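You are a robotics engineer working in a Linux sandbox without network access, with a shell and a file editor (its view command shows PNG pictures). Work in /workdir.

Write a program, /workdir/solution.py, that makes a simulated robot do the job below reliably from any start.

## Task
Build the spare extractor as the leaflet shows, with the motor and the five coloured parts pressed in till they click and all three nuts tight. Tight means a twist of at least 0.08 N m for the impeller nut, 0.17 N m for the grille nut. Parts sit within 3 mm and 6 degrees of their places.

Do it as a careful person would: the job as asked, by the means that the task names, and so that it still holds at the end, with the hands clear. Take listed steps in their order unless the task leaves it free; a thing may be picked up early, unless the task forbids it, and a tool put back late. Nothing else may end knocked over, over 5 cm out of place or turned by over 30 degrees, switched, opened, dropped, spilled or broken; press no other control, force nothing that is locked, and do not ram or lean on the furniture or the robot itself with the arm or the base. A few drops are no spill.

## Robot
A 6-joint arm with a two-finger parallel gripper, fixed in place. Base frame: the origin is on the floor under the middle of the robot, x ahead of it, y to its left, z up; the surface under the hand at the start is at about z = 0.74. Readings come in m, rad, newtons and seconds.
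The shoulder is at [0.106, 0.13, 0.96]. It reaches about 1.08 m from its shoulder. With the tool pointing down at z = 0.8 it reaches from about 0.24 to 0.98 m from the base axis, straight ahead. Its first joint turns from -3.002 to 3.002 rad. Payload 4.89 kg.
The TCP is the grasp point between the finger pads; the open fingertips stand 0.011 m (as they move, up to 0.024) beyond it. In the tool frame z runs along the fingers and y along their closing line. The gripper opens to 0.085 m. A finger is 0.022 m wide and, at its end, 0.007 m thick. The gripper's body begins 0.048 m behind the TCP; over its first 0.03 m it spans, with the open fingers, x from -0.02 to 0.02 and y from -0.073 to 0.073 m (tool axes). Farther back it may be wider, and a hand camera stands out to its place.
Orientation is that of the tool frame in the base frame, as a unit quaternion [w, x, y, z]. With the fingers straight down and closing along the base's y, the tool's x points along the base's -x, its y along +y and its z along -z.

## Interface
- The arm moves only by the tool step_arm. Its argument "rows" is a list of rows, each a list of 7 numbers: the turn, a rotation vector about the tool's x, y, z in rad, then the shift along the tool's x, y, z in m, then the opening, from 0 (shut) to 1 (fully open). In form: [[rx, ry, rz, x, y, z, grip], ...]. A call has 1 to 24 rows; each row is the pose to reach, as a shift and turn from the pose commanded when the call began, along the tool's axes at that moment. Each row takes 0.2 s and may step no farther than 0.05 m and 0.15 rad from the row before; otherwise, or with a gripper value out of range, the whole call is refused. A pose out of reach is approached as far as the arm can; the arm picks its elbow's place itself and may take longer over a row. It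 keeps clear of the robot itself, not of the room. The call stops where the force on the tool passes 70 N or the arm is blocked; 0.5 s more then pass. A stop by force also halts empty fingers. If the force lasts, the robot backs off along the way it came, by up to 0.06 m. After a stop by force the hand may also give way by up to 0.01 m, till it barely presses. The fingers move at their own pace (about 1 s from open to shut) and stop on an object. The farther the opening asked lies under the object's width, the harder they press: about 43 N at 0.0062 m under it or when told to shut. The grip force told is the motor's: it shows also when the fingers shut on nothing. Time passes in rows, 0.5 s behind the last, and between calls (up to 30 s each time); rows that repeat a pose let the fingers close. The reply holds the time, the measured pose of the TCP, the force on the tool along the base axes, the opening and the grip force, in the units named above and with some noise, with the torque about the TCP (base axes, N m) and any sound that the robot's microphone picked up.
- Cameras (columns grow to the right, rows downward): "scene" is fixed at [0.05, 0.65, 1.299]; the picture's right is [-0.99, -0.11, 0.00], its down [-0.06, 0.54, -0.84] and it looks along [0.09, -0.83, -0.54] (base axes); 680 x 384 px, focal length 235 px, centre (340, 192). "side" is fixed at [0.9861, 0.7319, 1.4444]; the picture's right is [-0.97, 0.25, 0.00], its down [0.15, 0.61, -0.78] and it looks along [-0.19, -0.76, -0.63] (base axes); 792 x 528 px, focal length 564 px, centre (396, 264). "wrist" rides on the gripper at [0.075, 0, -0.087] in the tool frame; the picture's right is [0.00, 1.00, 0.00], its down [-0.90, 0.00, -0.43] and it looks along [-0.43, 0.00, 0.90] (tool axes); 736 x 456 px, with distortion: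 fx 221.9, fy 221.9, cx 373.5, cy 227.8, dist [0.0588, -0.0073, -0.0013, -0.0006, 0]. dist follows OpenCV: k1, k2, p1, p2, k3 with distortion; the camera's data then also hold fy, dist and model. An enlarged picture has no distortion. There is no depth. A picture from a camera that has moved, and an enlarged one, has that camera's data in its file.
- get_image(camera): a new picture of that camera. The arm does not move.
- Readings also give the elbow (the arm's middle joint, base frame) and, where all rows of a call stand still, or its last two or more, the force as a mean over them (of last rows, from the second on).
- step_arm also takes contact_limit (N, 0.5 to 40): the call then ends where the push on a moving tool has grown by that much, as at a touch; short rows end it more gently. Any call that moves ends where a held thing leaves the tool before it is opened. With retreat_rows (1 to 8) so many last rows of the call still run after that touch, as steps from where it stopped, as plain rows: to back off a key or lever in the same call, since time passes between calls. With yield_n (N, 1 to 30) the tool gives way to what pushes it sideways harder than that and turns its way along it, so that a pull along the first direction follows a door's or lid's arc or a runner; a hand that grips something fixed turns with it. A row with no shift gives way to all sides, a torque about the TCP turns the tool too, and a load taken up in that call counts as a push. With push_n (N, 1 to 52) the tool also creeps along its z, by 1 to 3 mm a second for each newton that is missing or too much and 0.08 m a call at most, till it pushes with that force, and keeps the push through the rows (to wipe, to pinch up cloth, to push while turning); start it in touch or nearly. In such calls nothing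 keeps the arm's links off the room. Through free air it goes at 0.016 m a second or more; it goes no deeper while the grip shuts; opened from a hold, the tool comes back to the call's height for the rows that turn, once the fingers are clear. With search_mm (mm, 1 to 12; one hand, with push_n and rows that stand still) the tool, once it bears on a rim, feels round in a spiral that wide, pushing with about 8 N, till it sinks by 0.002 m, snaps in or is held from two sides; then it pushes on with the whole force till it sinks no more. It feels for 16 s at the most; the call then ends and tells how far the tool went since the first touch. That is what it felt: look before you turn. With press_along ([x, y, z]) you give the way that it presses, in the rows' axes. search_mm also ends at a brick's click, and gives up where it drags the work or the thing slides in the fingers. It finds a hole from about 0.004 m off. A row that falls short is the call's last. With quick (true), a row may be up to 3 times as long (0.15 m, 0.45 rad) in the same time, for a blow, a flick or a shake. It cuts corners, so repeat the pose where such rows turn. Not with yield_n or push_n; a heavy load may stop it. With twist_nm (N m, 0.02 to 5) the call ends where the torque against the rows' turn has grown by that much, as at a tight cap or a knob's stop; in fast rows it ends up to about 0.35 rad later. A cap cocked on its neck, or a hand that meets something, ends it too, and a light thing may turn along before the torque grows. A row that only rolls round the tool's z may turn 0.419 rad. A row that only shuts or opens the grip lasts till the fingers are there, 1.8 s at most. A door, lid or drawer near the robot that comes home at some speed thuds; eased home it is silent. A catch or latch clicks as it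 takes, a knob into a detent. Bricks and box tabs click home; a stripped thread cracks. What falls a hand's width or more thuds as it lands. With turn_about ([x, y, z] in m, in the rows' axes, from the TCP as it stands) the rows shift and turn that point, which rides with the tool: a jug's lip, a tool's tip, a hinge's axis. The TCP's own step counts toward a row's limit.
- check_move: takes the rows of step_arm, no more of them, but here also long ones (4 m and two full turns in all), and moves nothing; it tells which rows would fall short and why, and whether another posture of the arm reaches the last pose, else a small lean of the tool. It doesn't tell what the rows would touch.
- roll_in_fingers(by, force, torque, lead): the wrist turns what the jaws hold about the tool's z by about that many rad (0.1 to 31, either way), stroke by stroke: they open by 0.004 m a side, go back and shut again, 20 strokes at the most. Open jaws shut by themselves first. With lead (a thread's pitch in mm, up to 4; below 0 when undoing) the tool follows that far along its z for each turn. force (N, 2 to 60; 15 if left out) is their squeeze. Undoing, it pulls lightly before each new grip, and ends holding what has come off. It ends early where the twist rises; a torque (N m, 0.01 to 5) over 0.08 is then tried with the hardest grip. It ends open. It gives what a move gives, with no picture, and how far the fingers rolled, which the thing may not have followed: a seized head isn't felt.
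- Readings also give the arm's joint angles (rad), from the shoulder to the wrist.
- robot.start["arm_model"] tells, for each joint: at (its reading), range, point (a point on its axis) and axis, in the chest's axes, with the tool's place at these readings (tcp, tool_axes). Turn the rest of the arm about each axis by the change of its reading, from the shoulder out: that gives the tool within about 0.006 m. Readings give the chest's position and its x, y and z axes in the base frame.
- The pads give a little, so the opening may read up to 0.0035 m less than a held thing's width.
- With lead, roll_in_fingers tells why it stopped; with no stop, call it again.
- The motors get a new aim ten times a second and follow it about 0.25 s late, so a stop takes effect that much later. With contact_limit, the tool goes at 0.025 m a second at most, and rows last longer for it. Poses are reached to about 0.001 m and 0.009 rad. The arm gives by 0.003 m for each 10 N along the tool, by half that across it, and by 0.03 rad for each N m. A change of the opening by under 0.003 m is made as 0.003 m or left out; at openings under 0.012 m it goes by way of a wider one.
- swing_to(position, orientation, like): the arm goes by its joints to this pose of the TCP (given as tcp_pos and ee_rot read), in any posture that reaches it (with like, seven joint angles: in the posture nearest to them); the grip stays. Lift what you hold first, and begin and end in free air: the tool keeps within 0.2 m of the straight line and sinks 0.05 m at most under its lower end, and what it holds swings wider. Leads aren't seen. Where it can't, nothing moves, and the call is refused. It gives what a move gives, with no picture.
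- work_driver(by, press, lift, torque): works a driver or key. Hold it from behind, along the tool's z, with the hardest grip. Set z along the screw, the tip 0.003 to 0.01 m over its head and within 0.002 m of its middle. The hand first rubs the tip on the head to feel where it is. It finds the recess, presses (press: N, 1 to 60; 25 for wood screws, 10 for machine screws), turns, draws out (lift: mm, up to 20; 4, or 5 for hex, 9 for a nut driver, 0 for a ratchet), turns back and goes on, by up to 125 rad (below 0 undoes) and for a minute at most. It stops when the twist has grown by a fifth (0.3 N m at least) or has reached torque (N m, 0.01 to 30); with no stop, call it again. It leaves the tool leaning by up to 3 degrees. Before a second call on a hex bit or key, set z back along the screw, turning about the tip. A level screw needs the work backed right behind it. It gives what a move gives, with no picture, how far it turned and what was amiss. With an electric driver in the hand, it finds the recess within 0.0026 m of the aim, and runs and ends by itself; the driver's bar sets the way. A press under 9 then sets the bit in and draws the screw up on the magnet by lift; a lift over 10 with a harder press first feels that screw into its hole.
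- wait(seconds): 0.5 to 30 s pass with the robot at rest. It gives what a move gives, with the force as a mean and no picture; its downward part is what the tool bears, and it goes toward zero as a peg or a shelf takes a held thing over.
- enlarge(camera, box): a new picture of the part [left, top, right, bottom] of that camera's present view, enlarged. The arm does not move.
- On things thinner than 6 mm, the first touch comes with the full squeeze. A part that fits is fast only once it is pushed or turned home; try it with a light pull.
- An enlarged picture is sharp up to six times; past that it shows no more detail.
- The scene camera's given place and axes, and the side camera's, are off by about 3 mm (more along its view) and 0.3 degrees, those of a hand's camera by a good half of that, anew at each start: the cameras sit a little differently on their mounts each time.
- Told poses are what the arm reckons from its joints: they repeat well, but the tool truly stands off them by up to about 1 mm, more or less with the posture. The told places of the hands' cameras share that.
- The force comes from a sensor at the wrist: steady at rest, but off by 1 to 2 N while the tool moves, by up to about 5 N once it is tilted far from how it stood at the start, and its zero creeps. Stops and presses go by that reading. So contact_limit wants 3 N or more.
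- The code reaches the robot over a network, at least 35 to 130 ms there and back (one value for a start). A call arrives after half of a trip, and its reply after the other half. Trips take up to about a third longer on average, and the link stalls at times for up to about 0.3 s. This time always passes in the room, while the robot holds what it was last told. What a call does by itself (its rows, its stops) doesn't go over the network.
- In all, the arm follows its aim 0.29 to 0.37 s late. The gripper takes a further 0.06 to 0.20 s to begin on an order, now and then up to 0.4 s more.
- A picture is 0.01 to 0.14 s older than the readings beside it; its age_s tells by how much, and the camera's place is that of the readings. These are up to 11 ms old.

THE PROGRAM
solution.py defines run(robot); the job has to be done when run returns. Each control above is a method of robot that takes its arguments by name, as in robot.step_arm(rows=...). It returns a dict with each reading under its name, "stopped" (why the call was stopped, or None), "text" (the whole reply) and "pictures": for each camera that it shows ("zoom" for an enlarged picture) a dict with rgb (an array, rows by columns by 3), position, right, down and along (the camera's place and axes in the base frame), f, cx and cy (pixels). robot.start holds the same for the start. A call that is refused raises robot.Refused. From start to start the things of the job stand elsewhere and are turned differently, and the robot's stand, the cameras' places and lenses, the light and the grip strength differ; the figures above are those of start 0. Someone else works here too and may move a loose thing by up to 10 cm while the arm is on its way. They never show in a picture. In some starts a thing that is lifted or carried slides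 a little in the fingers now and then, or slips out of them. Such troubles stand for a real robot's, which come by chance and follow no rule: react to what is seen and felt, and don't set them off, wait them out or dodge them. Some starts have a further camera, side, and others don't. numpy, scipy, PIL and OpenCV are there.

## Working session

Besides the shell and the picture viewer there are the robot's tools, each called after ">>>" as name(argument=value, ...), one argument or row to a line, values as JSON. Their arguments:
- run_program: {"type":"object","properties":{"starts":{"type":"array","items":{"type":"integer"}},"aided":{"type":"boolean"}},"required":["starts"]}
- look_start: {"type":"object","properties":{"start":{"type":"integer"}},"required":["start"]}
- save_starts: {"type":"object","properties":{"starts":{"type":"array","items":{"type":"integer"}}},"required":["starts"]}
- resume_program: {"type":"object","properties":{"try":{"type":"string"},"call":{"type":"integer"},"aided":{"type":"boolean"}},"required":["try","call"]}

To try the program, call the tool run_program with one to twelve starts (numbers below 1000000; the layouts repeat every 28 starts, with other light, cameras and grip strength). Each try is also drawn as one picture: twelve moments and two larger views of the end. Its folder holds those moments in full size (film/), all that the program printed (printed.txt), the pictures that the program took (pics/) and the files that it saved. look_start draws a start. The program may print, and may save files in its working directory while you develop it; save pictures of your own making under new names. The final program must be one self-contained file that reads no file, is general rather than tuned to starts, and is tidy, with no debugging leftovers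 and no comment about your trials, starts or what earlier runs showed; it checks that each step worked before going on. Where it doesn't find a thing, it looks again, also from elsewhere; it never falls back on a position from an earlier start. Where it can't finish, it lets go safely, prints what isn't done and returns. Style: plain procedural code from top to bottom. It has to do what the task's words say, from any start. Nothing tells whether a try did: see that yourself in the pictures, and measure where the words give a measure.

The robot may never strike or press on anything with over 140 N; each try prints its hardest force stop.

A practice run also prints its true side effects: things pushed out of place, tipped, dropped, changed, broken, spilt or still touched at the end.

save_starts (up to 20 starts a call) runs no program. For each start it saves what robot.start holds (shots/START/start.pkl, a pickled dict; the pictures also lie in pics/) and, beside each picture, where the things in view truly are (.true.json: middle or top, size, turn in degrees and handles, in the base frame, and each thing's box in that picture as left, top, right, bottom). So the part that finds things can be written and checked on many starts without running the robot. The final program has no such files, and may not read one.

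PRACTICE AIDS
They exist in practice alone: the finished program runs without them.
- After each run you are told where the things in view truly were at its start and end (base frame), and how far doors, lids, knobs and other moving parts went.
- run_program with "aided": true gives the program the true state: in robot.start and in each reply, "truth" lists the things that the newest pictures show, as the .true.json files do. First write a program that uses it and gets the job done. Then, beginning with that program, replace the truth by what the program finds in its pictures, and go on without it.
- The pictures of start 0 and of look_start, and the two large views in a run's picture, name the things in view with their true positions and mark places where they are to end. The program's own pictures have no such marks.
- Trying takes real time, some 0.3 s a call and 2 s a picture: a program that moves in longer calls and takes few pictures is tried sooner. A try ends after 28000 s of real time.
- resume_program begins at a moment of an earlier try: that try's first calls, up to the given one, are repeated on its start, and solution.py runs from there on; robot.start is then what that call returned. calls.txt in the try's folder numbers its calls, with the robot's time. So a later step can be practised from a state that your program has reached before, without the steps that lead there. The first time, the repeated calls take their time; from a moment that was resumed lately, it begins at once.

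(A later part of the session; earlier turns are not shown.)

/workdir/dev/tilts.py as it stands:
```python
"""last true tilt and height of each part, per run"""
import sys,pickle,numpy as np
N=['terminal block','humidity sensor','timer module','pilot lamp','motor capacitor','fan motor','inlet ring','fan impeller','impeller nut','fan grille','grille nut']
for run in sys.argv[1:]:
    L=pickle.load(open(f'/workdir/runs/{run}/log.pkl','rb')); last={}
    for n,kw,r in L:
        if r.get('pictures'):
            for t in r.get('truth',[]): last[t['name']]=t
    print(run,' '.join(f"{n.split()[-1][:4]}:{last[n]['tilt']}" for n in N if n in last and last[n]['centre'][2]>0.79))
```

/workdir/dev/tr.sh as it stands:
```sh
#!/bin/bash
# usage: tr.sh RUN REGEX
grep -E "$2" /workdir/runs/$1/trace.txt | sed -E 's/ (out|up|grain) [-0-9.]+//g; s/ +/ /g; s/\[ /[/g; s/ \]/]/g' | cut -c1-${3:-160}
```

```bash
cd /workdir/src; cat g_see.py
```

```text
# ---------------------------------------------------------------- seeing the parts

def ramp(value, zero, one):
    return np.clip((value - zero) / (one - zero), 0, 1)


def resembles(pic, rgb, look):
    """How much these colours of a picture look like a part's, from 0 to 1."""
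    tint = chroma(rgb) - S.bench_chroma
    strength = np.linalg.norm(tint, axis=-1)
    if look in TINTS:
        wanted = np.array(TINTS[look])
        return ramp(strength / np.linalg.norm(wanted), 0.4, 0.6) * ramp(unit(tint) @ unit(wanted), 0.95, 0.978)
    coarse = pic.rgb[::8, ::8]
    bench = coarse[like_bench(coarse)]
    light = lightness(rgb) - np.median(lightness(bench if len(bench) > 20 else coarse))
    pale = ramp(strength, 0.45, 0.35)
    plain = pale * ramp(tint @ [0.72, -0.69], 0.04, 0.09)
    return {"white": plain * ramp(light, 0.0, 0.2),
            "grey": plain * ramp(light, 0.55, 0.35),
            "black": plain * ramp(light, -0.1, -0.35),
            "metal": np.maximum(plain, pale * ramp(abs(light), 0.4, 0.7))}[look]


def silhouette(pic, pose, hull, spacing):
    """Points along the outline of a convex body, anticlockwise as seen, with the directions along it."""
    local = apply(invert(pic.pose) @ pose, hull)
    flat = local[:, :2] / np.maximum(local[:, 2:], 1)
    corners = hull[cv2.convexHull(flat.astype(np.float32), clockwise=True, returnPoints=False)[:, 0]]
    sides = np.roll(corners, -1, 0) - corners
    sight = unit(corners - apply(invert(pose), pic.pose[:3, 3]))
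    ends = np.cumsum(np.linalg.norm(np.cross(sides, sight), axis=1))
    along = np.arange(spacing / 2, ends[-1], spacing)
    index = np.searchsorted(ends, along)
    rest = (ends[index] - along) / np.diff(ends, prepend=0)[index]
    return corners[index] + (1 - rest[:, None]) * sides[index], unit(sides[index])


def part_outline(part, pic, pose):
    """The edges of a part that face the camera."""
    eye = apply(invert(pose), pic.pose[:3, 3])
    spacing = max(part.radius / 22, 0.8 * np.linalg.norm(eye) / pic.focal[0])
    curves = [silhouette(pic, pose, hull, spacing) for hull in part.hulls]
    for radius, z, x in part.rims:
        points, tangents = loop(circle(radius, z, int(np.clip(6 * radius / spacing, 16, 60)), x))
        curves.append((points, tangents) if eye[2] > z else (points[:0], tangents[:0]))
    for radius, z in part.bands:
        points, tangents = loop(circle(radius, z, 60))
        facing = np.sum(unit(points * [1, 1, 0]) * unit(eye - points), 1) > 0.3
        curves.append((points[facing], tangents[facing]))
    points, tangents = (np.vstack(v) for v in zip(*curves))
    if len(part.solids) > 1 and len(points):
        clear = unscreened(eye, points, pack([(np.eye(4), part.solids)]), -1.0)
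        points, tangents = points[clear], tangents[clear]
    return points, tangents


def likeness(part, pic, points, screens):
    """How much these points have a part's colour in a picture, and what share of them is in sight."""
    pixels = project(pic, points)
    seen = in_picture(pic, pixels, 2) & in_sight(pic, points, screens)
    if not seen.any():
        return 0.0, 0.0
    return resembles(pic, sample(pic.rgb, pixels[None, seen])[0], part.look).mean(), seen.mean()


def surroundings(part, pic, pose):
    """Points of the bench that show just outside a part."""
    eye = pic.pose[:3, 3]
    points, tangents = silhouette(pic, pose, part.skin, part.radius / 6)
    sight = unit(apply(pose, points) - eye)
    outward = unit(np.cross(sight, tangents @ pose[:3, :3].T))
    sight = apply(pose, points) + outward * (2 + 1.5 * grain_of(pic, pose[:3, 3])) - eye
    return eye + sight * (S.bench - eye[2]) / np.minimum(sight[:, 2:], -1)


def grain_of(pic, point):
    """The size of a pixel at this point."""
    return np.linalg.norm(point - pic.pose[:3, 3]) / pic.focal[0]


def fit_part(part, pic, pose, reaches, screens, spread=(10, 10, 0, 0, 0, 0.4), axes=None):
    tint = TINTS.get(part.look) if part.hulls else None
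    fit = fit_outline([pic], lambda p, at: part_outline(part, p, at), tint, pose, spread, reaches, screens, axes)
    fit.likeness, fit.seen = likeness(part, pic, apply(fit.pose, part.core), screens)
    fit.outside = likeness(part, pic, surroundings(part, pic, fit.pose), screens)[0]
    fit.quality = fit.support * fit.likeness * (1 - 0.7 * fit.outside)
    return fit


def best_fit(part, pic, place, screens):
    """The way of resting that fits a picture best, for a part whose middle shows in front of this place."""
    eye, scale = pic.pose[:3, 3], float(np.clip(part.radius / 6, 3, 10)) if part.hulls else 3.5
    yaws = np.arange(0, 360 if part.bands else 180, 22.5 if part.round else 15) * DEG
    ways = [[turn(Z * yaw) @ turn(axis * math.pi / 2) for yaw in yaws] for axis in [0 * Z] + part.rests]
    if part.round:
        ways[0] = [shift(offset) for offset in (0 * Z, *circle(part.radius / 4, 0, 6))]
    best = []
    for starts in ways:
        fits = []
        for start in starts:
            pose = resting(part, start, place)
            patch = apply(pose, part.patch)
            pose = shift(eye + (place - eye) * (patch[2] - eye[2]) / (place[2] - eye[2]) - patch + start[:3, 3]) @ pose
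            fits.append(fit_part(part, pic, pose, (2 * scale, scale), screens))
        best += sorted(fits, key=lambda fit: -fit.quality)[:4]
    fits = [fit_part(part, pic, fit.pose, (scale, 2, 1), screens) for fit in best]
    return max(fits, key=lambda fit: fit.quality * min(1, fit.seen + 0.5))


def candidates(part, pic, view):
    """Places in a flat view where a patch of the part's colour and size lies, best first."""
    outer = part.radius + 4
    line = np.arange(-(outer + 10) // view.step, (outer + 10) // view.step + 1) * view.step
    radius = np.hypot(*np.meshgrid(line - line.mean(), line - line.mean()))
    _, _, _, half_x, half_y, _, body, bore = max(part.solids, key=lambda row: row[3] + row[6])
    inner = (radius < (body or min(half_x, half_y)) + 1) & (radius >= bore - 3)
    around = (radius > outer) & (radius < outer + 10) | (radius < bore - 18)
    seen = view.seen.astype(np.float32)
    match = resembles(pic, view.rgb, part.look).astype(np.float32) * seen
    means = []
    for kernel in (inner, around):
        kernel = (kernel / kernel.sum()).astype(np.float32)
        share = cv2.filter2D(seen, -1, kernel)
        means.append(cv2.filter2D(match, -1, kernel) / np.maximum(share, 0.6))
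    score = means[0] - 0.7 * means[1]
    places = []
    while len(places) < 3 and score.max() > 0.25:
        places.append(view.points[np.unravel_index(score.argmax(), score.shape)])
        score[np.linalg.norm(view.points - places[-1], axis=-1) < 1.5 * outer] = 0
    return places


def found_solids(*ignored):
    return obstacles(*ignored, *(part for part in S.parts if not part.found))


def accept(part, fit):
    """Takes a fit as the part's pose; what is known of its ends is kept if it has hardly moved."""
    pose = fit.pose
    if part.ends and part.pose is not None:
        pose = max((pose, end_for_end(part, pose)), key=lambda option: option[:3, 2] @ part.pose[:3, 2])
        if pose[:3, 2] @ part.pose[:3, 2] < 0.9 or np.linalg.norm(apply(pose, part.middle) - middle_of(part)) > 8:
            part.evidence = 0.0
    part.pose, part.found = pose, True


def lettering(part, pic, pose, screens):
    """1 if a box shows its white lettering on top, -1 if that end is plain, 0 if it can't be seen well."""
    half_x, half_y = part.solids[0][3:5]
    points = apply(pose, grid(np.arange(3 - half_x, half_x - 2.9, 0.4), np.arange(3 - half_y, half_y - 2.9, 0.4), [27]))
    pixels = project(pic, points)
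    seen = in_picture(pic, pixels) & in_sight(pic, points, screens)
    if seen.mean() < 0.5 or unit(pic.pose[:3, 3] - points[0]) @ pose[:3, 2] < 0.4:
        return 0
    tint = (chroma(sample(pic.rgb, pixels[None, seen])[0]) - S.bench_chroma - [0.12, -0.12]) @ unit(np.array(TINTS[part.look]))
    palest = np.percentile(tint, 3) / np.median(tint)
    TRACE("letter", part.name, round(palest, 2), round(seen.mean(), 2))
    return 1 if palest < 0.55 else -1 if palest > 0.7 and seen.mean() > 0.8 else 0


def weigh_ends(part, pic):
    """Adds what a close picture tells about which end is the top, and turns the pose over if need be."""
    screens, poses = found_solids(part), (part.pose, end_for_end(part, part.pose))
    if part.ends == "label":
        part.evidence += 1.5 * (lettering(part, pic, poses[0], screens) - lettering(part, pic, poses[1], screens))
    elif part.ends == "chamfer" and abs(part.pose[2, 2]) < 0.5:
        as_is, turned = (fit_part(part, pic, pose, (1, 0.6), screens).misfit for pose in poses)
        TRACE("chamfer", part.name, round(as_is), round(turned), round(pic.pose[:3, 2] @ part.pose[:3, 2], 2))
        part.evidence += np.clip((turned - as_is) / 25, -1.5, 1.5)
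    if part.evidence < 0:
        part.pose, part.evidence = poses[1], -part.evidence
    part.evidence = min(part.evidence, 1.4)


def identify(part, place):
    """Takes an enlarged picture of a place and takes what lies there for this part, if it is that."""
    pic = close_picture(place, 1.4 * part.radius + 8)
    screens = found_solids(part)
    fit = best_fit(part, pic, place, screens)
    rivals = [other for other in S.parts if part.torque and other.torque and other.look != part.look]
    bar = max([part.bar] + [best_fit(other, pic, place, screens).quality for other in rivals[:1]])
    TRACE("identify", part.name, part, pic, fit, bar)
    part.found = fit.quality > bar and fit.seen > 0.4
    if part.found:
        accept(part, fit)
        weigh_ends(part, pic)
    return part.found


def take_stock():
    """Checks the loose parts that the hand camera shows now, and looks for those that are missing."""
    pic = wide_picture()
    loose = [part for part in S.parts if part.seat is None and part is not S.held]
    for part in loose:
        if part.found and grain_of(pic, middle_of(part)) < 1.6:
            fit = fit_part(part, pic, part.pose, (4, 2), found_solids(part))
            moved = np.linalg.norm(apply(fit.pose, part.middle) - middle_of(part))
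            if fit.seen > 0.7 and (fit.quality < 0.65 * part.bar or moved > 4):
                part.found = fit.likeness > 0.5 and identify(part, apply(fit.pose, part.patch))
    missing = sorted((part for part in loose if not part.found), key=lambda part: (part.look not in TINTS, -part.radius))
    if not missing:
        return
    eye = pic.pose[:3, 3]
    view = flat_view(pic, eye, 12, 2 * round(eye[2] - S.bench), 2)
    view.seen &= inside(S.top, view.points) > 5
    for pose, solids in S.fixtures + [(part.pose, part.solids) for part in S.parts if part.found]:
        cover(view, pose, solids, 2)
    for part in missing:
        screens = found_solids()
        fits = [best_fit(part, pic, place, screens) for place in candidates(part, pic, view) if grain_of(pic, place) < 2.2]
        for fit in sorted(fits, key=lambda fit: -fit.quality * fit.seen)[:2]:
            if fit.quality > 0.7 * part.bar and fit.seen > 0.4 and identify(part, apply(fit.pose, part.patch)):
                cover(view, part.pose, part.solids, 2)
                break


def search(wanted):
    """Looks over the bench, from above and then from the side, till these parts are found."""
    views = [(middle_of(part), 260, -Z) for part in wanted if part.pose is not None]
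    views += [(on_bench(x, y), 290, -Z) for x, y in ((-330, -60), (-40, -150), (300, -60))]
    for x, y in ((0, 130), (130, 0), (0, -120), (-130, 0)):
        views.append((on_bench(x, y), 190, unit(S.housing[:3, :3] @ [-x, -y, -700])))
    views += [(on_bench(x, y), 290, -Z) for x, y in ((400, 130), (520, -100), (-520, -100), (-380, 150))]
    for x, y in ((0, -70), (40, 85), (-40, 85), (0, -20)):
        views.append((on_bench(x, y), 230, unit(S.housing[:3, :3] @ [-x, -2 * y, -1.5 * abs(y)])))
    for target, distance, direction in views:
        if all(part.found for part in wanted):
            break
        if go_and_view(target, distance, directions=[direction]):
            take_stock()
    return all(part.found for part in wanted)


def inspect(part):
    """Measures from nearby where a part lies, and which of its ends is the top."""
    for _ in range(4):
        if not part.found and not search([part]):
            raise Trouble(f"the {part.name} was not found")
        place = apply(part.pose, part.patch)
        go_and_view(place, 135 + part.radius)
        take_stock()
        near = part.found and np.linalg.norm(apply(part.pose, part.patch) - place) < 30
        if near and identify(part, apply(part.pose, part.patch)):
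            break
    else:
        raise Trouble(f"the {part.name} could not be measured")
    axis = part.pose[:3, 2]
    if abs(axis[2]) > 0.7:
        views = [[-Z]] if part.ends == "label" else []
    elif part.ends == "label":
        views = [[unit(axis - Z), unit(-axis - Z)], [unit(axis - 0.8 * Z)], [unit(-axis - 0.8 * Z)]]
    else:
        views = [[unit(side * np.cross(axis, Z) - 1.5 * Z)] for side in (1, -1)]
    for directions in views:
        if part.ends and part.evidence < 1 and go_and_view(middle_of(part), 150, directions=directions, slack=22):
            identify(part, middle_of(part))
```

```bash
cd /workdir/src; cat h_plan.py j_run.py debug.py
```

```text
# ---------------------------------------------------------------- planning how to move a part

def grasps(part, pose, tilts):
    """Tool poses and widths by which a part can be held, the handiest first."""
    options = []
    for point, axis, width, dip in part.handles:
        centre = apply(pose, point)
        if axis is not None:
            closings = [pose[:3, :3] @ axis]
        elif abs(pose[2, 2]) > 0.7:
            closings = [heading(angle) for angle in np.arange(0, 180, 15) * DEG]
        else:
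            closings = [np.cross(pose[:3, 2], Z)]
        for closing, sense, tilt in itertools.product([c for c in closings if abs(c[2]) < 0.3], (1, -1),
                                                      {*tilts, *(-t for t in tilts)}):
            y = sense * unit(closing * [1, 1, 0])
            z = apply(turn(y * tilt * DEG), -Z)
            x = np.cross(y, z)
            if pose[2, 2] < -0.7 and tilt:
                tip = centre + unit(z * [1, 1, 0]) * (min(part.skin.max(0)) - 2.5) - 11 * np.sign(x[2]) * x
            else:
                tip = centre + 11 * np.clip(2 * x[2], -1, 1) * x
                tip[2] = max(S.bench + 2, centre[2] - dip) + 11 * abs(x[2])
            tool = frame(x, y, z, tip - fingertip(width) * z)
            joints = joints_for(tool)
            if joints is not None:
                askew = np.linalg.norm(point - part.patch) + 25 * max(0, -x[2]) + 3 * max(0, -dip)
                options.append((abs(tilt) + askew + 0.1 * width + 2 * abs(joints[5]), tool, width))
    return [option[1:] for option in sorted(options, key=lambda option: option[0])]


def way_out(tool, width, solids, margin, load=None):
    """A free straight shift from a pose to one that is well clear of everything; None if there is none."""
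    if load is not None:
        margin = min(margin, clearances(joints_for(tool), width, solids, load)[0] - 0.2)
    inward = math.atan2(*(S.base - tool[:3, 3])[1::-1])
    slanted = [unit(Z + lean * heading(inward + a * DEG)) for lean in (0.45, 1.2, 2.5) for a in (0, 45, -45, 90, -90, 135, -135, 180)]
    for direction in [Z, -tool[:3, 2], *slanted]:
        for length in range(4, 150, 4):
            room = room_at(shift(direction * length) @ tool, width, solids, load)
            if room < max(margin, -0.5):
                break
            if room >= 15 and length * direction[2] >= 30:
                return direction * length
    return None


def station(part, pose, tool, width, gap, margin, lift=0.0):
    """How the hand comes to and leaves a part at this pose, empty and, from lift above it, loaded; or None."""
    opening, above = min(OPEN, width + 2 * gap), shift(Z * lift) @ tool
    S.patience -= 1
    if joints_for(tool) is None or joints_for(above) is None:
        return None
    others, with_part = obstacles(part), obstacles(part, more=[(pose, part.solids)])
    if (min(room_at(at, w, others) for at in (tool, above) for w in (width, opening)) < margin
            or room_at(tool, opening, with_part) < min(margin, 1)):
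        return None
    empty = way_out(tool, opening, with_part, min(margin, 1))
    if empty is None:
        return None
    loaded = way_out(above, width, others, margin, apply(invert(above) @ shift(Z * lift) @ pose, part.skin))
    if loaded is None:
        return None
    return SimpleNamespace(pose=pose, tool=tool, width=width, opening=opening, empty=empty, loaded=loaded, seat=None)


def by_effort(poses, in_hand, joints):
    """Those poses of a held part that the arm reaches, the ones nearest to a posture first."""
    options = []
    for pose in poses:
        there = joints_for(pose @ invert(in_hand))
        if there is not None:
            options.append((abs(there - joints).sum() + 1.5 * abs(there[5]), pose))
    return [pose for _, pose in sorted(options, key=lambda option: option[0])]


def seat_station(part, tool, in_hand, width):
    """Where a part that is held so can be set into the housing; None if it can't."""
    if part.clicks and min(apply(invert(in_hand), grid((-11, 11), [0], [fingertip(width)]))[:, 2]) < part.entry + 2:
        return None
    for seat in part.seats:
        if any(other.seat == seat and other.look == part.look for other in S.parts):
            continue
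        yaws = np.arange(0, 360, 15 if part.round else 180) * DEG
        poses = [S.housing @ shift(seat) @ turn(Z * yaw) for yaw in yaws]
        for pose in by_effort(poses, in_hand, joints_for(tool)):
            if joints_for(shift(unit((pose[:3, 3] - S.base) * [1, 1, 0]) * 8) @ pose @ invert(in_hand)) is not None:
                stop = station(part, pose, pose @ invert(in_hand), width, 4, 1.8, part.entry + 4)
                if stop:
                    stop.seat = seat
                    return stop
    return None


def free_spots(part, near):
    """Open places on the bench within easy reach."""
    line = np.arange(-960, 961, 20.0)
    points = grid(line, line, [0]) + [*S.base[:2], S.bench + 15]
    radius = np.linalg.norm((points - S.base)[:, :2], axis=1)
    useful = (radius > 400) & (radius < 960) & (inside(S.top, points) > 50 + 0.5 * part.radius)
    points, radius = points[useful], radius[useful]
    room = distances(points, obstacles(part)) - 0.75 * part.radius
    cost = (0.08 * np.linalg.norm(points - near, axis=1) + 0.3 * np.maximum(0, abs(radius - 600) - 80)
            + 0.5 * np.maximum(0, 260 - inside(S.room, points)) - np.minimum(room, 90))
    cost[room < 18] = np.inf
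    spots = []
    while len(spots) < 7 and len(cost) and cost.min() < np.inf:
        spots.append(points[cost.argmin()])
        cost[np.linalg.norm(points - spots[-1], axis=1) < 60] = np.inf
    return spots


def bench_stations(part, tool, in_hand, width, spots, up):
    """Where a part that is held so can be set down with its top upwards (1), sideways (0) or downwards (-1)."""
    pose, others = tool @ in_hand, obstacles(part)
    for angle in (0, math.pi / 2, -math.pi / 2):
        turned = turn(unit(tool[:3, 1] * [1, 1, 0]) * angle) @ pose
        steepest = turned[:3, np.argmax(abs(turned[2, :3]))]
        level = np.cross(steepest * np.sign(steepest[2]), Z) if up or not part.round else np.cross(turned[:3, 2], turned[:3, 2] * [1, 1, 0])
        turned = turn(unit(level) * math.asin(min(1.0, np.linalg.norm(level)))) @ turned
        there, hand = resting(part, turned, Z) @ invert(in_hand), hand_spheres(width)
        if abs(turned[2, 2] - up) > 0.1 or there[2, 2] > -0.45 or min(apply(there, hand[:, :3])[:, 2] - hand[:, 3]) < S.bench + 1.2:
            continue
        for spot in spots:
            poses = [resting(part, turn(Z * yaw) @ turned, spot) for yaw in np.arange(0, 360, 30) * DEG]
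            for goal in by_effort(poses, in_hand, joints_for(tool)):
                skin = apply(goal, part.skin)
                free = S.patience > 0 and min(inside(S.top, skin).min(), distances(skin, others).min()) > 12
                stop = free and station(part, goal, goal @ invert(in_hand), width, 7, 6)
                if stop:
                    yield stop


def plan_move(part, pose, gap, margin, relocate=False):
    """A grasp and a goal that bring a part nearer to its seat; None if there are none with this much room.

    An upright part goes to its seat, a lying one is stood up and one that is upside down is laid down.
    With relocate the part is only carried to a place from which that can be done.
    """
    up = round(pose[2, 2])
    if relocate:
        tilts = (0, 15, 25, 32, 38, 42, 45, 48, 52, 57)
    elif up < 1:
        tilts = (45, 50)
    else:
        tilts = (0,) if part.torque else (0, 12, 20, 28)
    spots = free_spots(part, pose[:3, 3]) if relocate or up < 1 else []
    others = obstacles(part)
    for tool, width in grasps(part, pose, tilts):
        if S.patience <= 0 or room_at(tool, width + 2 * gap, others) < margin:
            continue
        in_hand = invert(tool) @ pose
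        if up == 1 and not relocate:
            goals = filter(None, [seat_station(part, tool, in_hand, width)])
        else:
            goals = bench_stations(part, tool, in_hand, width, spots, up if relocate else up + 1)
        start = None
        for goal in itertools.islice(goals, 6):
            start = start or station(part, pose, tool, width, gap, margin)
            if not start:
                break
            if goal.seat or plan_move(part, goal.pose, *ROOMS[0]):
                return start, goal
    return None


def choose_move(part):
    """The roomiest way to bring a part on from where it is."""
    for (gap, margin), relocate in itertools.product(ROOMS, (False, True)):
        S.patience = 400
        move = plan_move(part, part.pose, gap, margin, relocate)
        if move:
            return move
    raise Trouble(f"there is no room to take the {part.name}")


# ---------------------------------------------------------------- the job

def begin(robot):
    S.robot, S.hands, S.lens, S.clicked, S.held, S.room, S.fixtures = robot, {}, np.eye(4), False, None, None, []
    S.base = (np.array(robot.start["chest position"]) + robot.start["arm_model"]["point"][0]) * 1000
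    S.bench, S.opening, S.parts, S.retreat, S.unloaded = 740.0, OPEN, parts_in_order(), [], np.zeros(3)
    note(robot.start)
    S.camera = picture_from(robot.start["pictures"]["wrist"])
    S.mount, S.hub = invert(S.tool) @ S.camera.told, S.tool[:3, 3]


def recover():
    """Gets the hand empty and into free air after a step has failed."""
    part = S.held
    if part is not None and S.width < S.grip - 1.5:
        part.pose, part.found, part.evidence, S.held = resting(part, np.eye(4), S.tool[:3, 3]), False, 0.0, None
    if S.retreat:
        ease_off()
        if S.held is None:
            set_opening(S.release)
        back_off()
    if S.held is not None:
        S.patience, spots = 400, free_spots(part, S.tool[:3, 3])
        stop = next(bench_stations(part, S.tool, part.in_hand, S.grip, spots, round(held_pose(part)[2, 2])), None)
        if stop is None:
            raise Trouble(f"there is no room to set the {part.name} down")
        set_down(part, stop)


def install(part):
    """Brings a part from where it lies into its seat, and begins anew where a step fails."""
    setbacks = 0
    for _ in range(24):
        try:
            recover()
            SAVE(part.name + str(_))
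            if part.seat is None:
                inspect(part)
                start, goal = choose_move(part)
                TRACE("move", part.name, part.evidence, start.tool[2, 2], start.width, start.opening, goal.seat, start.empty, goal.loaded)
                pick(part, start)
                (build_in if goal.seat else set_down)(part, goal)
            if part.seat is not None:
                make_sure(part)
                part.done = True
                return
        except (Trouble, S.robot.Refused) as trouble:
            print(trouble)
            TRACE("TROUBLE", trouble)
            setbacks += 1
            if setbacks > 7:
                break
    raise Trouble(f"the {part.name} could not be built in")


def stand_clear():
    """Sets down what the hand still holds and lifts it clear."""
    for _ in range(3):
        try:
            recover()
            travel(arm_frames(raised(S.tool, S.bench + 300))[-1])
            return
        except (Trouble, S.robot.Refused) as trouble:
            print(trouble)


def run(robot):
    begin(robot)
    try:
        survey_room()
        search(S.parts)
        for part in S.parts:
            install(part)
    except (Trouble, robot.Refused) as trouble:
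        print(trouble)
    stand_clear()
    missing = [part.name for part in S.parts if not part.done]
    print("Not done: " + ", ".join(missing) if missing else "The extractor is built.")


# ================= development layer =================
import pickle, traceback, copy as _copy, time as _time
np.set_printoptions(precision=2, suppress=True, linewidth=200)
_TN=['terminal block','humidity sensor','timer module','pilot lamp','motor capacitor','fan motor','inlet ring','fan impeller','impeller nut','fan grille','grille nut','grille nut']
_lines, _crops, _states = [], [], {}
def _truth_error(part, pose):
    i = [p is part for p in S.parts].index(True); c = apply(pose, part.middle)
    T = [np.array(t['centre']) * 1000 - c for t in (getattr(S.robot, 'truth', None) or []) if t['name'] == _TN[i]]
    return min(T, key=np.linalg.norm) if T else None
def _crop(pic, part, pose, text, size=200):
    pts, _ = part_outline(part, pic, pose); px = project(pic, apply(pose, pts)); c = project(pic, apply(pose, part.middle))
    h = max(14, 1.5 * part.radius / grain_of(pic, pose[:3, 3])); k = size / (2 * h)
    M = np.array([[k, 0, size / 2 - k * c[0]], [0, k, size / 2 - k * c[1]]]); im = cv2.warpAffine(pic.rgb, M, (size, size))[..., ::-1].clip(0, 255).astype(np.uint8).copy()
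    for p in (px @ M[:, :2].T + M[:, 2])[::2]: cv2.circle(im, (int(round(p[0])), int(round(p[1]))), 1, (255, 0, 255), -1)
    cv2.putText(im, text, (2, 12), 0, .4, (0, 255, 255), 1); return im
def TRACE(kind, *a):
    n = len(S.robot.log) - 1
    if len(a) > 3 and hasattr(a[3], 'support'):
        name, part, pic, fit = a[:4]
        _crops.append((n, kind, name, _crop(pic, part, fit.pose, f'{n} {kind[:5]} {name[:9]} {fit.support:.2f}')))
        a = (name, f"q {getattr(fit,'quality',0):.2f} sup {fit.support:.2f} like {getattr(fit,'likeness',0):.2f} out {getattr(fit,'outside',0):.2f} seen {getattr(fit,'seen',0):.2f} up {fit.pose[2,2]:.2f} grain {grain_of(pic,fit.pose[:3,3]):.2f} err", _truth_error(part, fit.pose), *a[4:])
    _lines.append(f'{n} {kind} ' + ' '.join(f'{v:.2f}' if isinstance(v, float) else str(v) for v in a))
def SAVE(name):
    _states[name] = (len(S.robot.log) - 1, pickle.dumps({k: v for k, v in vars(S).items() if k not in ('robot', 'camera', 'hands')}))
class _Rec:
    def __init__(self, robot):
        self._r = robot; self.start = robot.start; self.Refused = robot.Refused; self.log = [('start', {}, self._strip(robot.start))]; self.truth = robot.start.get('truth')
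    def _strip(self, r):
        r = dict(r)
        if r.get('pictures'): r['pictures'] = {k: {a: b for a, b in c.items() if a != 'rgb'} for k, c in r['pictures'].items()}
        return r
    def __getattr__(self, name):
        def call(**kw):
            r = getattr(self._r, name)(**kw); self.log.append((name, kw, self._strip(r))); self.last = r
            if r.get('pictures') and 'truth' in r: self.truth = r['truth']
            if r.get('stopped') and 'as was asked' not in r['stopped']: TRACE('STOPPED', r['stopped'])
            if 'heard' in r.get('text', ''): TRACE('HEARD', r['text'].partition('heard')[2].split('\n')[0])
            return r
        return call
_run = run
def run(robot):
    rec = _Rec(robot); t = _time.process_time()
    try:
        _run(rec)
    except Exception:
        print(traceback.format_exc()[-500:])
    print('calls', len(rec.log), 'pictures', sum(bool(l[2].get('pictures')) for l in rec.log), 'robot time', max(l[2].get('time_s',0) for l in rec.log), 'cpu', round(_time.process_time() - t))
    if type(robot).__name__ != 'Replay':
        pickle.dump(rec.log, open('log.pkl', 'wb')); pickle.dump(_states, open('states.pkl', 'wb')); open('trace.txt', 'w').write('\n'.join(_lines) + '\n')
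        pickle.dump([(n, k, m, cv2.imencode('.jpg', im)[1]) for n, k, m, im in _crops], open('crops.pkl', 'wb'))
```

```bash
cd /workdir/src; cat i_do.py
```

```text
# ---------------------------------------------------------------- taking and setting down

def held_pose(part):
    return S.tool @ part.in_hand


def height_over(tool):
    return S.tool[2, 3] - tool[2, 3]


def back_off():
    """Goes back the way that leads into free air."""
    while S.retreat:
        follow(straight(S.retreat[0], 12))
        S.retreat.pop(0)


def ease_off():
    """Draws the tool's aim back till it barely presses."""
    for _ in range(4):
        excess = S.force - S.unloaded
        excess[2] = max(0, excess[2] - 2)
        if np.linalg.norm(excess) < 2.5:
            break
        send([shift(excess * [0.08, 0.08, 0.33]) @ S.tool] * 3)


def lower(tool, force=4):
    """Goes straight down by touch to the level of a tool pose; returns how far above it something was met."""
    touch_down(shift(-(height_over(tool) + 3) * Z) @ S.tool, force)
    return height_over(tool)


def check_grip(part, width):
    if not -3.8 < S.width - width < 1.5:
        raise Trouble(f"the {part.name} is not between the fingers")


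def take_hold(part, stop, tool):
    """Goes down from above a part to this tool pose and shuts the jaws on it."""
    S.retreat, S.release, S.unloaded = [shift(stop.empty) @ tool], stop.opening, S.force
    if touch_down(shift(unit(stop.empty) * 2) @ tool, 8, 4):
        raise Trouble(f"the hand met something on its way to the {part.name}")
    settle(tool)
    set_opening(stop.width - 7)
    follow([S.tool])
    TRACE("grip", part.name, S.width, stop.width, S.force)
    check_grip(part, stop.width)


def pick(part, stop):
    """Takes a part by a planned grasp, after a last look from just above it."""
    travel(shift(stop.empty) @ stop.tool, stop.opening)
    settle(shift(stop.empty) @ stop.tool)
    pic = close_picture(middle_of(part), 1.3 * part.radius + 6)
    fit = fit_part(part, pic, part.pose, (3, 1.5, 1), found_solids(part), (2, 2, 0.3, 0, 0, 0.05))
    grip = apply(invert(part.pose) @ stop.tool, Z * fingertip(stop.width))
    offset = (apply(fit.pose, grip) - apply(part.pose, grip)) * [1, 1, 0]
    TRACE("hover", part.name, part, pic, fit, offset)
    if fit.seen > 0.25 and (fit.likeness < 0.5 or fit.quality < 0.4 * part.bar or np.linalg.norm(offset) > 4):
        raise Trouble(f"the {part.name} has moved")
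    tool = shift(offset) @ stop.tool
    take_hold(part, stop, tool)
    part.in_hand, S.held, S.grip = invert(stop.tool) @ stop.pose, part, S.width
    S.retreat = [shift(stop.loaded) @ tool]
    back_off()
    check_grip(part, stop.width)


def see_in_hand(part):
    """Measures how a part sits between the fingers; it counts as slid or tipped only if that fits far better."""
    pose = held_pose(part)
    pic = close_picture(apply(pose, part.middle), 1.2 * part.radius + 4)
    screens, axes = obstacles(), S.tool[:3, :3]
    firm = fit_part(part, pic, pose, (2, 1, 0.7), screens, (0.8, 0.6, 0.15, 0.004, 0.012, 0.012), axes)
    slides = [fit_part(part, pic, shift(-drop * Z) @ pose, (2, 1, 0.7), screens, (1.5, 0.6, 1.5, 0.004, 0.012, 0.012), axes)
              for drop in (2.5, 5, 7.5, 10)]
    slid = min(slides, key=lambda fit: fit.misfit)
    fit = slid if slid.misfit < 0.65 * firm.misfit - 30 else firm
    tipped = fit_part(part, pic, fit.pose, (6, 3, 1.5, 0.7), screens, (4, 0.6, 4, 0.004, 0.2, 0.012), axes)
    if gap_between(tipped.pose, pose)[1] > 8 * DEG and tipped.misfit < 0.5 * fit.misfit - 20:
        fit = tipped
    TRACE("inhand", part.name, part, pic, fit, (apply(fit.pose, part.middle) - apply(pose, part.middle)) @ axes, round(firm.misfit), round(slid.misfit), round(tipped.misfit), "firm" if fit is firm else "SLID" if fit is slid else "TIPPED")
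    if fit.support > 0.3:
        part.in_hand = invert(S.tool) @ fit.pose


def let_go(stop):
    """Eases the push, opens the jaws and draws the hand back."""
    ease_off()
    S.held, S.retreat, S.release = None, [shift(stop.empty) @ S.tool], stop.opening
    set_opening(stop.opening)
    back_off()


def set_down(part, stop):
    """Sets the held part down on the bench."""
    travel(shift(stop.loaded) @ stop.tool)
    check_grip(part, stop.width)
    see_in_hand(part)
    tool = stop.pose @ invert(part.in_hand)
    if room_at(tool, S.width, obstacles(), floor=0.3) < 1:
        tool = stop.tool
    S.retreat, S.release = [shift(stop.loaded) @ tool], stop.opening
    follow(straight(S.retreat[0]))
    if not touch_down(shift(6 * Z) @ tool, 6, 4):
        settle(shift(6 * Z) @ tool)
    S.unloaded = S.force
    height = lower(tool)
    TRACE("setdown", part.name, height)
    if height > 8:
        raise Trouble(f"the {part.name} met something above the bench")
    part.pose, part.found = resting(part, stop.pose, apply(held_pose(part), part.middle)), True
    let_go(stop)


# ---------------------------------------------------------------- building in

def push(force, aim, **options):
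    """Presses straight down while the tool goes to its aim."""
    stopped = send([aim] * 6, push_n=force, press_along=[float(v) for v in -S.tool[2, :3]], **options)
    TRACE("push", force, S.tool[:3, 3] - S.housing[:3, 3], S.force, stopped)


def press(part, most, tool):
    """Presses ever harder, and without straying sideways, till a part is home; returns the height left."""
    start = S.tool[:3, 3]
    for force in (10, 18, 25, 32, 39, 46, 52):
        home = (S.clicked and height_over(tool) < 1.8) if part.clicks else height_over(tool) < 0.8
        if home or force > most or (force > 25 and height_over(tool) > SOCKET_HEIGHT - 1.2):
            break
        stray = S.tool[:3, 3] - start - 0.1 * (S.force - S.unloaded)
        push(force, shift(-stray * [1, 1, 0]) @ S.tool)
    return height_over(tool)


def seat_in_view(part, stop):
    """The pose of a part's seat as the hand camera sees the housing from here."""
    radius = 105 if part.seats[0][:2] == (0, 0) or part.torque else 45
    pic = close_picture(apply(S.housing, [*stop.seat[:2], 0]), radius)
    screens = [(held_pose(part), part.solids)]
    fit = fit_housing([pic], S.housing, (2, 1, 0.7), (1, 1, 0.15, 0, 0, 0.002), more=screens)
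    pose = fit.pose @ invert(S.housing) @ stop.pose
    TRACE("seat", part.name, f"sup {fit.support:.2f} share {fit.share:.2f}", pose[:3, 3] - stop.pose[:3, 3])
    return pose if fit.support > 0.4 else stop.pose


def feel_in(part, tool):
    """Lowers the held part and feels round for the hole wherever it catches; returns the height left.

    Only a part that is well in and binds is pushed harder.
    """
    height, stalls = lower(tool), 0
    TRACE("touch", part.name, height)
    while height > part.snug and stalls < (3 if height < part.entry - 14 else 1):
        push(8 + 7 * stalls, S.tool, search_mm=4)
        send([turn_about(apply(held_pose(part), part.middle), rotation_of(tool @ invert(S.tool))) @ S.tool] * 3)
        ease_off()
        before, height = height, lower(tool, 7)
        stalls += height > before - 1.5
        TRACE("feel", part.name, height, S.tool[:2, 3] - tool[:2, 3], rotation_of(tool @ invert(S.tool)) / DEG, S.force)
    return height


def hook_in(part, tool):
    """Dips the held side of the ring into the collar, draws it to the wall and lets the far side down."""
    seat = tool @ part.in_hand
    out = unit((tool - seat)[:3, 3] * [1, 1, 0])
    lean, foot = np.cross(Z, out) * 4.5 * DEG, seat[:3, 3] + 52 * out
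    leaning = turn_about(foot, lean) @ tool
    follow(straight(shift((part.entry + 3) * Z - 1.5 * out) @ leaning))
    touch_down(shift(3.5 * Z - 1.5 * out) @ leaning)
    TRACE("hook1", height_over(leaning), S.force)
    touch_down(shift(3 * out) @ S.tool, 3)
    TRACE("hook2", (S.tool - leaning)[:3, 3] @ out, S.force)
    lower(leaning, 6)
    TRACE("hook3", height_over(leaning), S.force)
    ease_off()
    touch_down(turn_about(apply(S.tool @ invert(leaning), foot), -lean) @ S.tool, 6, 0.5)
    part.top = apply(invert(seat), seat[:3, 3] - 50.5 * out + 28 * Z)
    return lower(tool)


def insert(part, stop):
    """Brings the held part into its socket or on to its pin; returns the tool pose at which it would be home."""
    travel(shift(stop.loaded + Z * (part.entry + 4)) @ stop.tool)
    check_grip(part, stop.width)
    see_in_hand(part)
    above = shift(Z * (part.entry + 4))
    tool = stop.pose @ invert(part.in_hand)
    if room_at(tool, stop.opening, obstacles()) < 0.3 or joints_for(shift(stop.loaded) @ above @ tool) is None:
        raise Trouble(f"the {part.name} has slid too far in the fingers")
    follow(straight(shift(stop.loaded) @ above @ tool))
    S.retreat, S.release = [above @ tool, shift(stop.loaded) @ above @ tool], stop.opening
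    follow(straight(shift(unit(stop.loaded) * 8) @ above @ tool, 12))
    seat = stop.pose if "grille" in part.name else seat_in_view(part, stop)
    for x, y in ((0, 0), (0, 0), (1.2, 0), (-1.2, 0), (0, 1.2), (0, -1.2), (2.5, 0), (-2.5, 0)):
        check_grip(part, stop.width)
        see_in_hand(part)
        tool = shift(S.tool[:3, :2] @ [x, y] * [1, 1, 0]) @ seat @ invert(part.in_hand)
        settle(above @ tool, part.in_hand[:3, 3])
        S.unloaded = S.force
        if part.ends:
            lower(tool)
            TRACE("touch", part.name, height_over(tool))
            height = press(part, 18, tool)
        else:
            height = (hook_in if part.look == "grey" else feel_in)(part, tool)
        ease_off()
        TRACE("insert", part.name, x, y, height, S.tool[:2, 3] - tool[:2, 3], S.force)
        if S.clicked or height < part.snug:
            return shift((S.tool - tool)[:3, 3] * [1, 1, 0]) @ tool
        follow(straight(shift(Z * max(4, part.entry + 4 - height)) @ S.tool, 5))
    raise Trouble(f"the {part.name} did not go in")


def screw_home(part, tool):
    """Turns a nut that stands on its thread till it is tight; tool is the hand's pose when it is home."""
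    height, stops = height_over(tool), 0
    for _ in range(9):
        reply = note(S.robot.roll_in_fingers(by=25, force=15, torque=part.torque, lead=PITCH))
        S.opening = S.width
        rolled = float(re.search(r"fingers rolled: ([-\d.]+)", reply["text"]).group(1))
        height = max(0.3, height - PITCH * rolled / (2 * math.pi))
        TRACE("roll", part.name, rolled, height, S.tool[:3, 3] - tool[:3, 3], reply["stopped"])
        stops = stops + 1 if "torque asked for" in (reply["stopped"] or "") else 0
        part.tight = stops > 1 and rolled < 0.6
        if part.tight:
            break
        settle(shift(Z * height) @ tool)


def build_in(part, stop):
    """Sets the held part into the housing, screws it down if it is a nut, and lets go of it."""
    S.clicked = False
    stop.tool = insert(part, stop)
    part.pose, part.seat, part.stop, part.tight, S.held = stop.tool @ part.in_hand, stop.seat, stop, False, None
    if part.torque:
        screw_home(part, stop.tool)
    let_go(stop)


def pressing_pose(point, opening):
    """A free tool pose whose fingertips rest on a point."""
    solids, options = obstacles(), []
    for azimuth, tilt in itertools.product(np.arange(0, 360, 15) * DEG, (0, 8, 16, 24)):
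        tool = pointing_down(azimuth) @ turn(Y * tilt * DEG)
        tool[:3, 3] = point - apply(tool, [-11 * np.sign(tool[2, 0].round(2)), 0, fingertip(opening)])
        joints = joints_for(shift(Z * 35) @ tool)
        if joints is not None and joints[2] > 0.25:
            options.append((tilt + abs(joints - S.joints).sum(), tool))
    for _, tool in sorted(options, key=lambda option: option[0]):
        if min(room_at(shift(Z * lift) @ tool, opening, solids) for lift in (12, 25)) > 3:
            return tool
    raise Trouble("there is no room to press")


def feel_top(part):
    """Sets the fingertips on a part's top and presses it down; returns how far it is from home."""
    tool = pressing_pose(apply(part.pose, part.top), part.straddle)
    travel(shift(Z * 35) @ tool, part.straddle)
    S.retreat, S.release, S.unloaded = [shift(Z * 35) @ tool], part.straddle, S.force
    if not touch_down(shift(Z * 11) @ tool, 6, 4):
        settle(shift(Z * 11) @ tool)
        S.unloaded = S.force
        lower(tool)
    TRACE("top", part.name, height_over(tool), S.clicked)
    height = press(part, part.force if height_over(tool) > -2.5 else 0, tool)
    ease_off()
    back_off()
    TRACE("pressed", part.name, height, S.clicked)
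    return height


def take_back(part, height):
    """Takes a part that stands this far above its seat out of the housing again."""
    stop = part.stop
    tool = shift(Z * height) @ stop.tool
    travel(shift(stop.empty) @ tool, stop.opening)
    take_hold(part, stop, tool)
    for _ in range(5 if part.torque else 0):
        reply = note(S.robot.roll_in_fingers(by=-25, force=30, lead=-PITCH))
        TRACE("unroll", S.width, height_over(tool), reply["text"][:300])
        if S.width < stop.width + 1:
            break
    set_opening(stop.width - 7)
    follow(straight(shift(Z * max(part.entry + 4, height + 4)) @ stop.tool, 4))
    check_grip(part, stop.width)
    part.seat, S.held, S.grip, S.retreat = None, part, S.width, [shift(stop.loaded) @ S.tool]


def make_sure(part):
    """Checks by touch that a part is down and fast; if it is not, it is taken out again."""
    height = feel_top(part)
    if height < -2.5:
        part.seat, part.found, part.evidence = None, False, 0.0
        raise Trouble(f"the {part.name} is not in its seat")
    if height > 1.8 or part.clicks and not S.clicked or part.torque and not part.tight:
        take_back(part, 0 if part.look == "grey" else max(0, height))
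        if part.ends and height <= 1.8:
            part.in_hand, part.evidence = end_for_end(part, part.in_hand), 1.4
        raise Trouble(f"the {part.name} did not go home")
```

```bash
cd /workdir; for s in 60 61 63 65 66 67 68 69 70 71; do echo == $s; dev/tr.sh 029_start$s 'TROUBLE|STOPPED|SLID|TIPPED' 150 | uniq -f1 | head -14; tail -2 runs/029_start$s/printed.txt; done; python dev/tilts.py 029_start{60,61,63,65,66,67,69,70,71} 2>&1 | tail -12
```

```text
== 60
437 STOPPED stopped in row 6: it sank and bears again, or is held from two sides; the commanded pose is now the measured one
474 inhand inlet ring q 0.55 sup 0.76 like 1.00 seen 0.72 err [-0.43 0.05 -0.62] [-0.81 1.06 4.73] 402 194 187 SLID
518 STOPPED stopped in row 6: it sank and bears again, or is held from two sides; the commanded pose is now the measured one
590 STOPPED the twist at the wrist rose to the torque asked for
The extractor is built.
calls 715 pictures 130 robot time 1718.0 cpu 35
== 61
497 STOPPED stopped in row 3: the held thing left the tool; the commanded pose is now the measured one
497 TROUBLE the arm was stopped: stopped in row 3: the held thing left the tool; the commanded pose is now the measured one
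560 STOPPED stopped in row 6: it sank and bears again, or is held from two sides; the commanded pose is now the measured one
607 STOPPED the twist at the wrist rose to the torque asked for
625 TROUBLE the grille has moved
711 STOPPED the twist at the wrist rose to the torque asked for
The extractor is built.
calls 757 pictures 143 robot time 1847.5 cpu 37
== 63
519 STOPPED stopped in row 6: it sank and bears again, or is held from two sides; the commanded pose is now the measured one
558 STOPPED the twist at the wrist rose to the torque asked for
The extractor is built.
calls 684 pictures 139 robot time 1690.1 cpu 39
== 65
166 STOPPED stopped in row 5: the held thing left the tool; the commanded pose is now the measured one
166 TROUBLE the arm was stopped: stopped in row 5: the held thing left the tool; the commanded pose is now the measured one
240 STOPPED stopped in row 2: the force on the tool passed its limit at 70 N (the readings are from after the stop); the commanded pose is now the mea
611 STOPPED stopped in row 6: it sank and bears again, or is held from two sides; the commanded pose is now the measured one
653 STOPPED the twist at the wrist rose to the torque asked for
807 STOPPED stopped in row 6: it sank and bears again, or is held from two sides; the commanded pose is now the measured one
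817 STOPPED the twist at the wrist rose to the torque asked for
The extractor is built.
calls 830 pictures 163 robot time 1917.1 cpu 57
== 66
83 STOPPED stopped in row 19: the held thing left the tool; the commanded pose is now the measured one
83 TROUBLE the arm was stopped: stopped in row 19: the held thing left the tool; the commanded pose is now the measured one
99 STOPPED stopped in row 9: the held thing left the tool; the commanded pose is now the measured one
99 TROUBLE the arm was stopped: stopped in row 9: the held thing left the tool; the commanded pose is now the measured one
182 STOPPED stopped in row 16: the held thing left the tool; the commanded pose is now the measured one
182 TROUBLE the arm was stopped: stopped in row 16: the held thing left the tool; the commanded pose is now the measured one
514 STOPPED stopped in row 6: it sank and bears again, or is held from two sides; the commanded pose is now the measured one
626 STOPPED the twist at the wrist rose to the torque asked for
The extractor is built.
calls 740 pictures 152 robot time 1810.3 cpu 45
== 67
417 TROUBLE the motor has moved
543 STOPPED stopped in row 6: it sank and bears again, or is held from two sides; the commanded pose is now the measured one
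586 STOPPED the twist at the wrist rose to the torque asked for
The extractor is built.
calls 722 pictures 143 robot time 1808.2 cpu 39
== 68
68 TROUBLE the terminal block is not between the fingers
196 inhand humidity sensor q 0.74 sup 0.94 like 0.79 seen 1.00 err [0.1 -0.09 -0.29] [0.24 -0.17 2.29] 119 28 29 SLID
378 STOPPED stopped in row 20: the held thing left the tool; the commanded pose is now the measured one
378 TROUBLE the arm was stopped: stopped in row 20: the held thing left the tool; the commanded pose is now the measured one
414 TROUBLE the capacitor was not found
Not done: capacitor, motor, inlet ring, impeller, impeller nut, grille, first grille nut, second grille nut
calls 626 pictures 205 robot time 1288.5 cpu 54
== 69
152 TROUBLE row 1 steps farther than a row can; nothing moved
598 STOPPED stopped in row 6: it sank and bears again, or is held from two sides; the commanded pose is now the measured one
645 STOPPED the twist at the wrist rose to the torque asked for
The extractor is built.
calls 755 pictures 145 robot time 1777.3 cpu 42
== 70
152 STOPPED stopped in row 8: the held thing left the tool; the commanded pose is now the measured one
152 TROUBLE the arm was stopped: stopped in row 8: the held thing left the tool; the commanded pose is now the measured one
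557 STOPPED stopped in row 6: it sank and bears again, or is held from two sides; the commanded pose is now the measured one
606 STOPPED the twist at the wrist rose to the torque asked for
The extractor is built.
calls 744 pictures 142 robot time 1846.1 cpu 39
== 71
108 inhand terminal block q 0.91 sup 0.91 like 1.00 seen 1.00 err [-0.37 -0.18 -0.37] [-0.06 0.05 3.96] 138 28 27 SLID
580 STOPPED stopped in row 6: it sank and bears again, or is held from two sides; the commanded pose is now the measured one
621 STOPPED the twist at the wrist rose to the torque asked for
The extractor is built.
calls 732 pictures 143 robot time 1885.2 cpu 41
029_start60 bloc:0 sens:0 modu:0 lamp:0 capa:0 moto:0 ring:0 impe:0 nut:0 gril:0 nut:0
029_start61 bloc:0 sens:0 modu:0 lamp:0 capa:0 moto:0 ring:0 impe:0 nut:0 gril:0 nut:0
029_start63 bloc:0 sens:0 modu:0 lamp:0 capa:0 moto:0 ring:0 impe:0 nut:0 gril:0 nut:1
029_start65 bloc:0 sens:0 modu:0 lamp:0 capa:0 moto:0 ring:0 impe:0 nut:0 gril:0 nut:1
029_start66 bloc:0 sens:0 modu:0 lamp:0 capa:0 moto:0 ring:0 impe:0 nut:0 gril:0 nut:0
029_start67 bloc:0 sens:0 modu:0 lamp:0 capa:0 moto:0 ring:0 impe:0 nut:0 gril:0 nut:1
029_start69 bloc:2 sens:1 modu:0 lamp:0 capa:0 moto:0 ring:0 impe:0 nut:0 gril:0 nut:0
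029_start70 bloc:0 sens:0 modu:0 lamp:0 capa:1 moto:0 ring:0 impe:0 nut:0 gril:0 nut:0
029_start71 bloc:0 sens:0 modu:0 lamp:0 capa:0 moto:0 ring:0 impe:0 nut:0 gril:0 nut:0
```

```bash
cd /workdir; cat dev/where.py dev/calls.py; dev/tr.sh 029_start68 '^(5[5-9]|6[0-9]|7[0-5]|36[5-9]|37[0-9]|38[0-5]) ' 200; python dev/where.py 029_start68 'motor capacitor' 360 390; python dev/calls.py 029_start68 374 381
```

```text
"""usage: where.py RUN NAME a b -> true place of a part (housing-free, mm) at each picture where it changed"""
import sys,pickle,numpy as np
L=pickle.load(open(f'/workdir/runs/{sys.argv[1]}/log.pkl','rb')); last=None
for c,(n,kw,r) in enumerate(L):
    if int(sys.argv[3])<=c<=int(sys.argv[4]) and r.get('pictures'):
        v=[(t['centre'],t['tilt'],round(t['yaw'])) for t in r.get('truth',[]) if t['name']==sys.argv[2]]
        if v and v!=last: print(c,*v); last=v
import sys; sys.path.insert(0,'/workdir/dev'); import pickle, numpy as np
from scipy.spatial.transform import Rotation
np.set_printoptions(precision=1,suppress=True,linewidth=200)
L=pickle.load(open(f'/workdir/runs/{sys.argv[1]}/log.pkl','rb')); a,b=int(sys.argv[2]),int(sys.argv[3]); p0=None
for c in range(a,min(b+1,len(L))):
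    n,kw,r=L[c]
    if 'tcp_pos' not in r: print(c,n); continue
    p=np.array(r['tcp_pos'])*1000; w,x,y,z=r['ee_rot']; R=Rotation.from_quat([x,y,z,w])
    if p0 is None: p0,R0=p,R; print('origin',p)
    print(c,n[:4],{k[:6]:(len(v) if k=='rows' else v) for k,v in kw.items() if k!='press_along'},'t',round(r['time_s']),p-p0,np.degrees((R*R0.inv()).as_rotvec()),'F',np.array(r['ft_force']),'T',np.array(r['ft_torque'])*100,'w',round(r['gripper_width']*1000,1),(r['stopped'] or '')[17:int(sys.argv[4]) if len(sys.argv)>4 else 40])
56 identify terminal block q 0.98 sup 0.98 like 1.00 seen 1.00 err [0.03 -0.41 0.08] 0.45
58 identify terminal block q 0.96 sup 0.96 like 1.00 seen 1.00 err [0.42 -0.04 0.08] 0.45
58 letter terminal block -0.00 1.00
58 move terminal block 1.40 -0.71 40.00 54.00 None [0. 0. 32.] [0. 0. 32.]
64 hover terminal block q 0.73 sup 0.73 like 1.00 seen 1.00 err [-0.34 -0.54 0.3] [0.76 0.5 -0.]
68 grip terminal block 32.80 40.00 [0.2 2.7 1.8]
68 TROUBLE the terminal block is not between the fingers
75 identify terminal block q 0.69 sup 0.71 like 0.97 seen 1.00 err [0.44 0.01 0.08] 0.45
365 identify capacitor q 0.97 sup 0.97 like 1.00 seen 1.00 err [-0.43 -0.15 0.29] 0.45
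365 chamfer capacitor 36 60 0.42
365 move capacitor 1.40 -0.71 19.60 33.60 None [0. 0. 32.] [0. 0. 32.]
370 hover capacitor q 0.83 sup 0.83 like 1.00 seen 1.00 err [-0.61 0.54 0.32] [0.18 -0.69 -0.]
376 grip capacitor 19.60 19.60 [1.2 0.4 -0.4]
378 STOPPED stopped in row 20: the held thing left the tool; the commanded pose is now the measured one
378 HEARD : thud
378 TROUBLE the arm was stopped: stopped in row 20: the held thing left the tool; the commanded pose is now the measured one
379 HEARD : thud, thud, thud, thud
364 ([0.58, -0.26, 0.75], 90, -151)
380 ([-0.422, 0.988, 0.01], 90, 14)
origin [ 588.7 -274.   766.9]
374 step {'rows': 3} t 692 [0. 0. 0.] [0. 0. 0.] F [ 1.1  0.7 -1.3] T [ 6. 17. 17.] w 33.6 
375 step {'rows': 1} t 695 [-0.5  0.   1.4] [0. 0. 0.] F [ 0.6  0.4 -0.9] T [ 7. 10. 10.] w 19.6 
376 step {'rows': 3} t 696 [-0.6  0.   1.4] [0. 0. 0.] F [ 1.2  0.4 -0.4] T [ 2. 13. 13.] w 19.6 
377 step {'rows': 5} t 698 [-0.9  0.1 31.3] [0. 0. 0.] F [ 1.   1.  -1.4] T [ 3. 17. 15.] w 19.6 
378 step {'rows': 24} t 703 [ -3.5  27.7 108.7] [-86.1 -20.2 -20.7] F [-0.2  0.4  1.8] T [13. -5. -3.] w 13.2 : the held thing left t
379 step {'rows': 12} t 707 [-16.6 -45.9 159.6] [-45.4  -7.3 -37.1] F [0.1 0.1 0.3] T [-2.  2. -2.] w 85.3 
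380 get_image
381 step {'rows': 24} t 713 [461.9 335.7 151.2] [ -24.9    2.3 -102.3] F [ 0.  -2.4 -0.7] T [32. -1. 13.] w 85.3 
```

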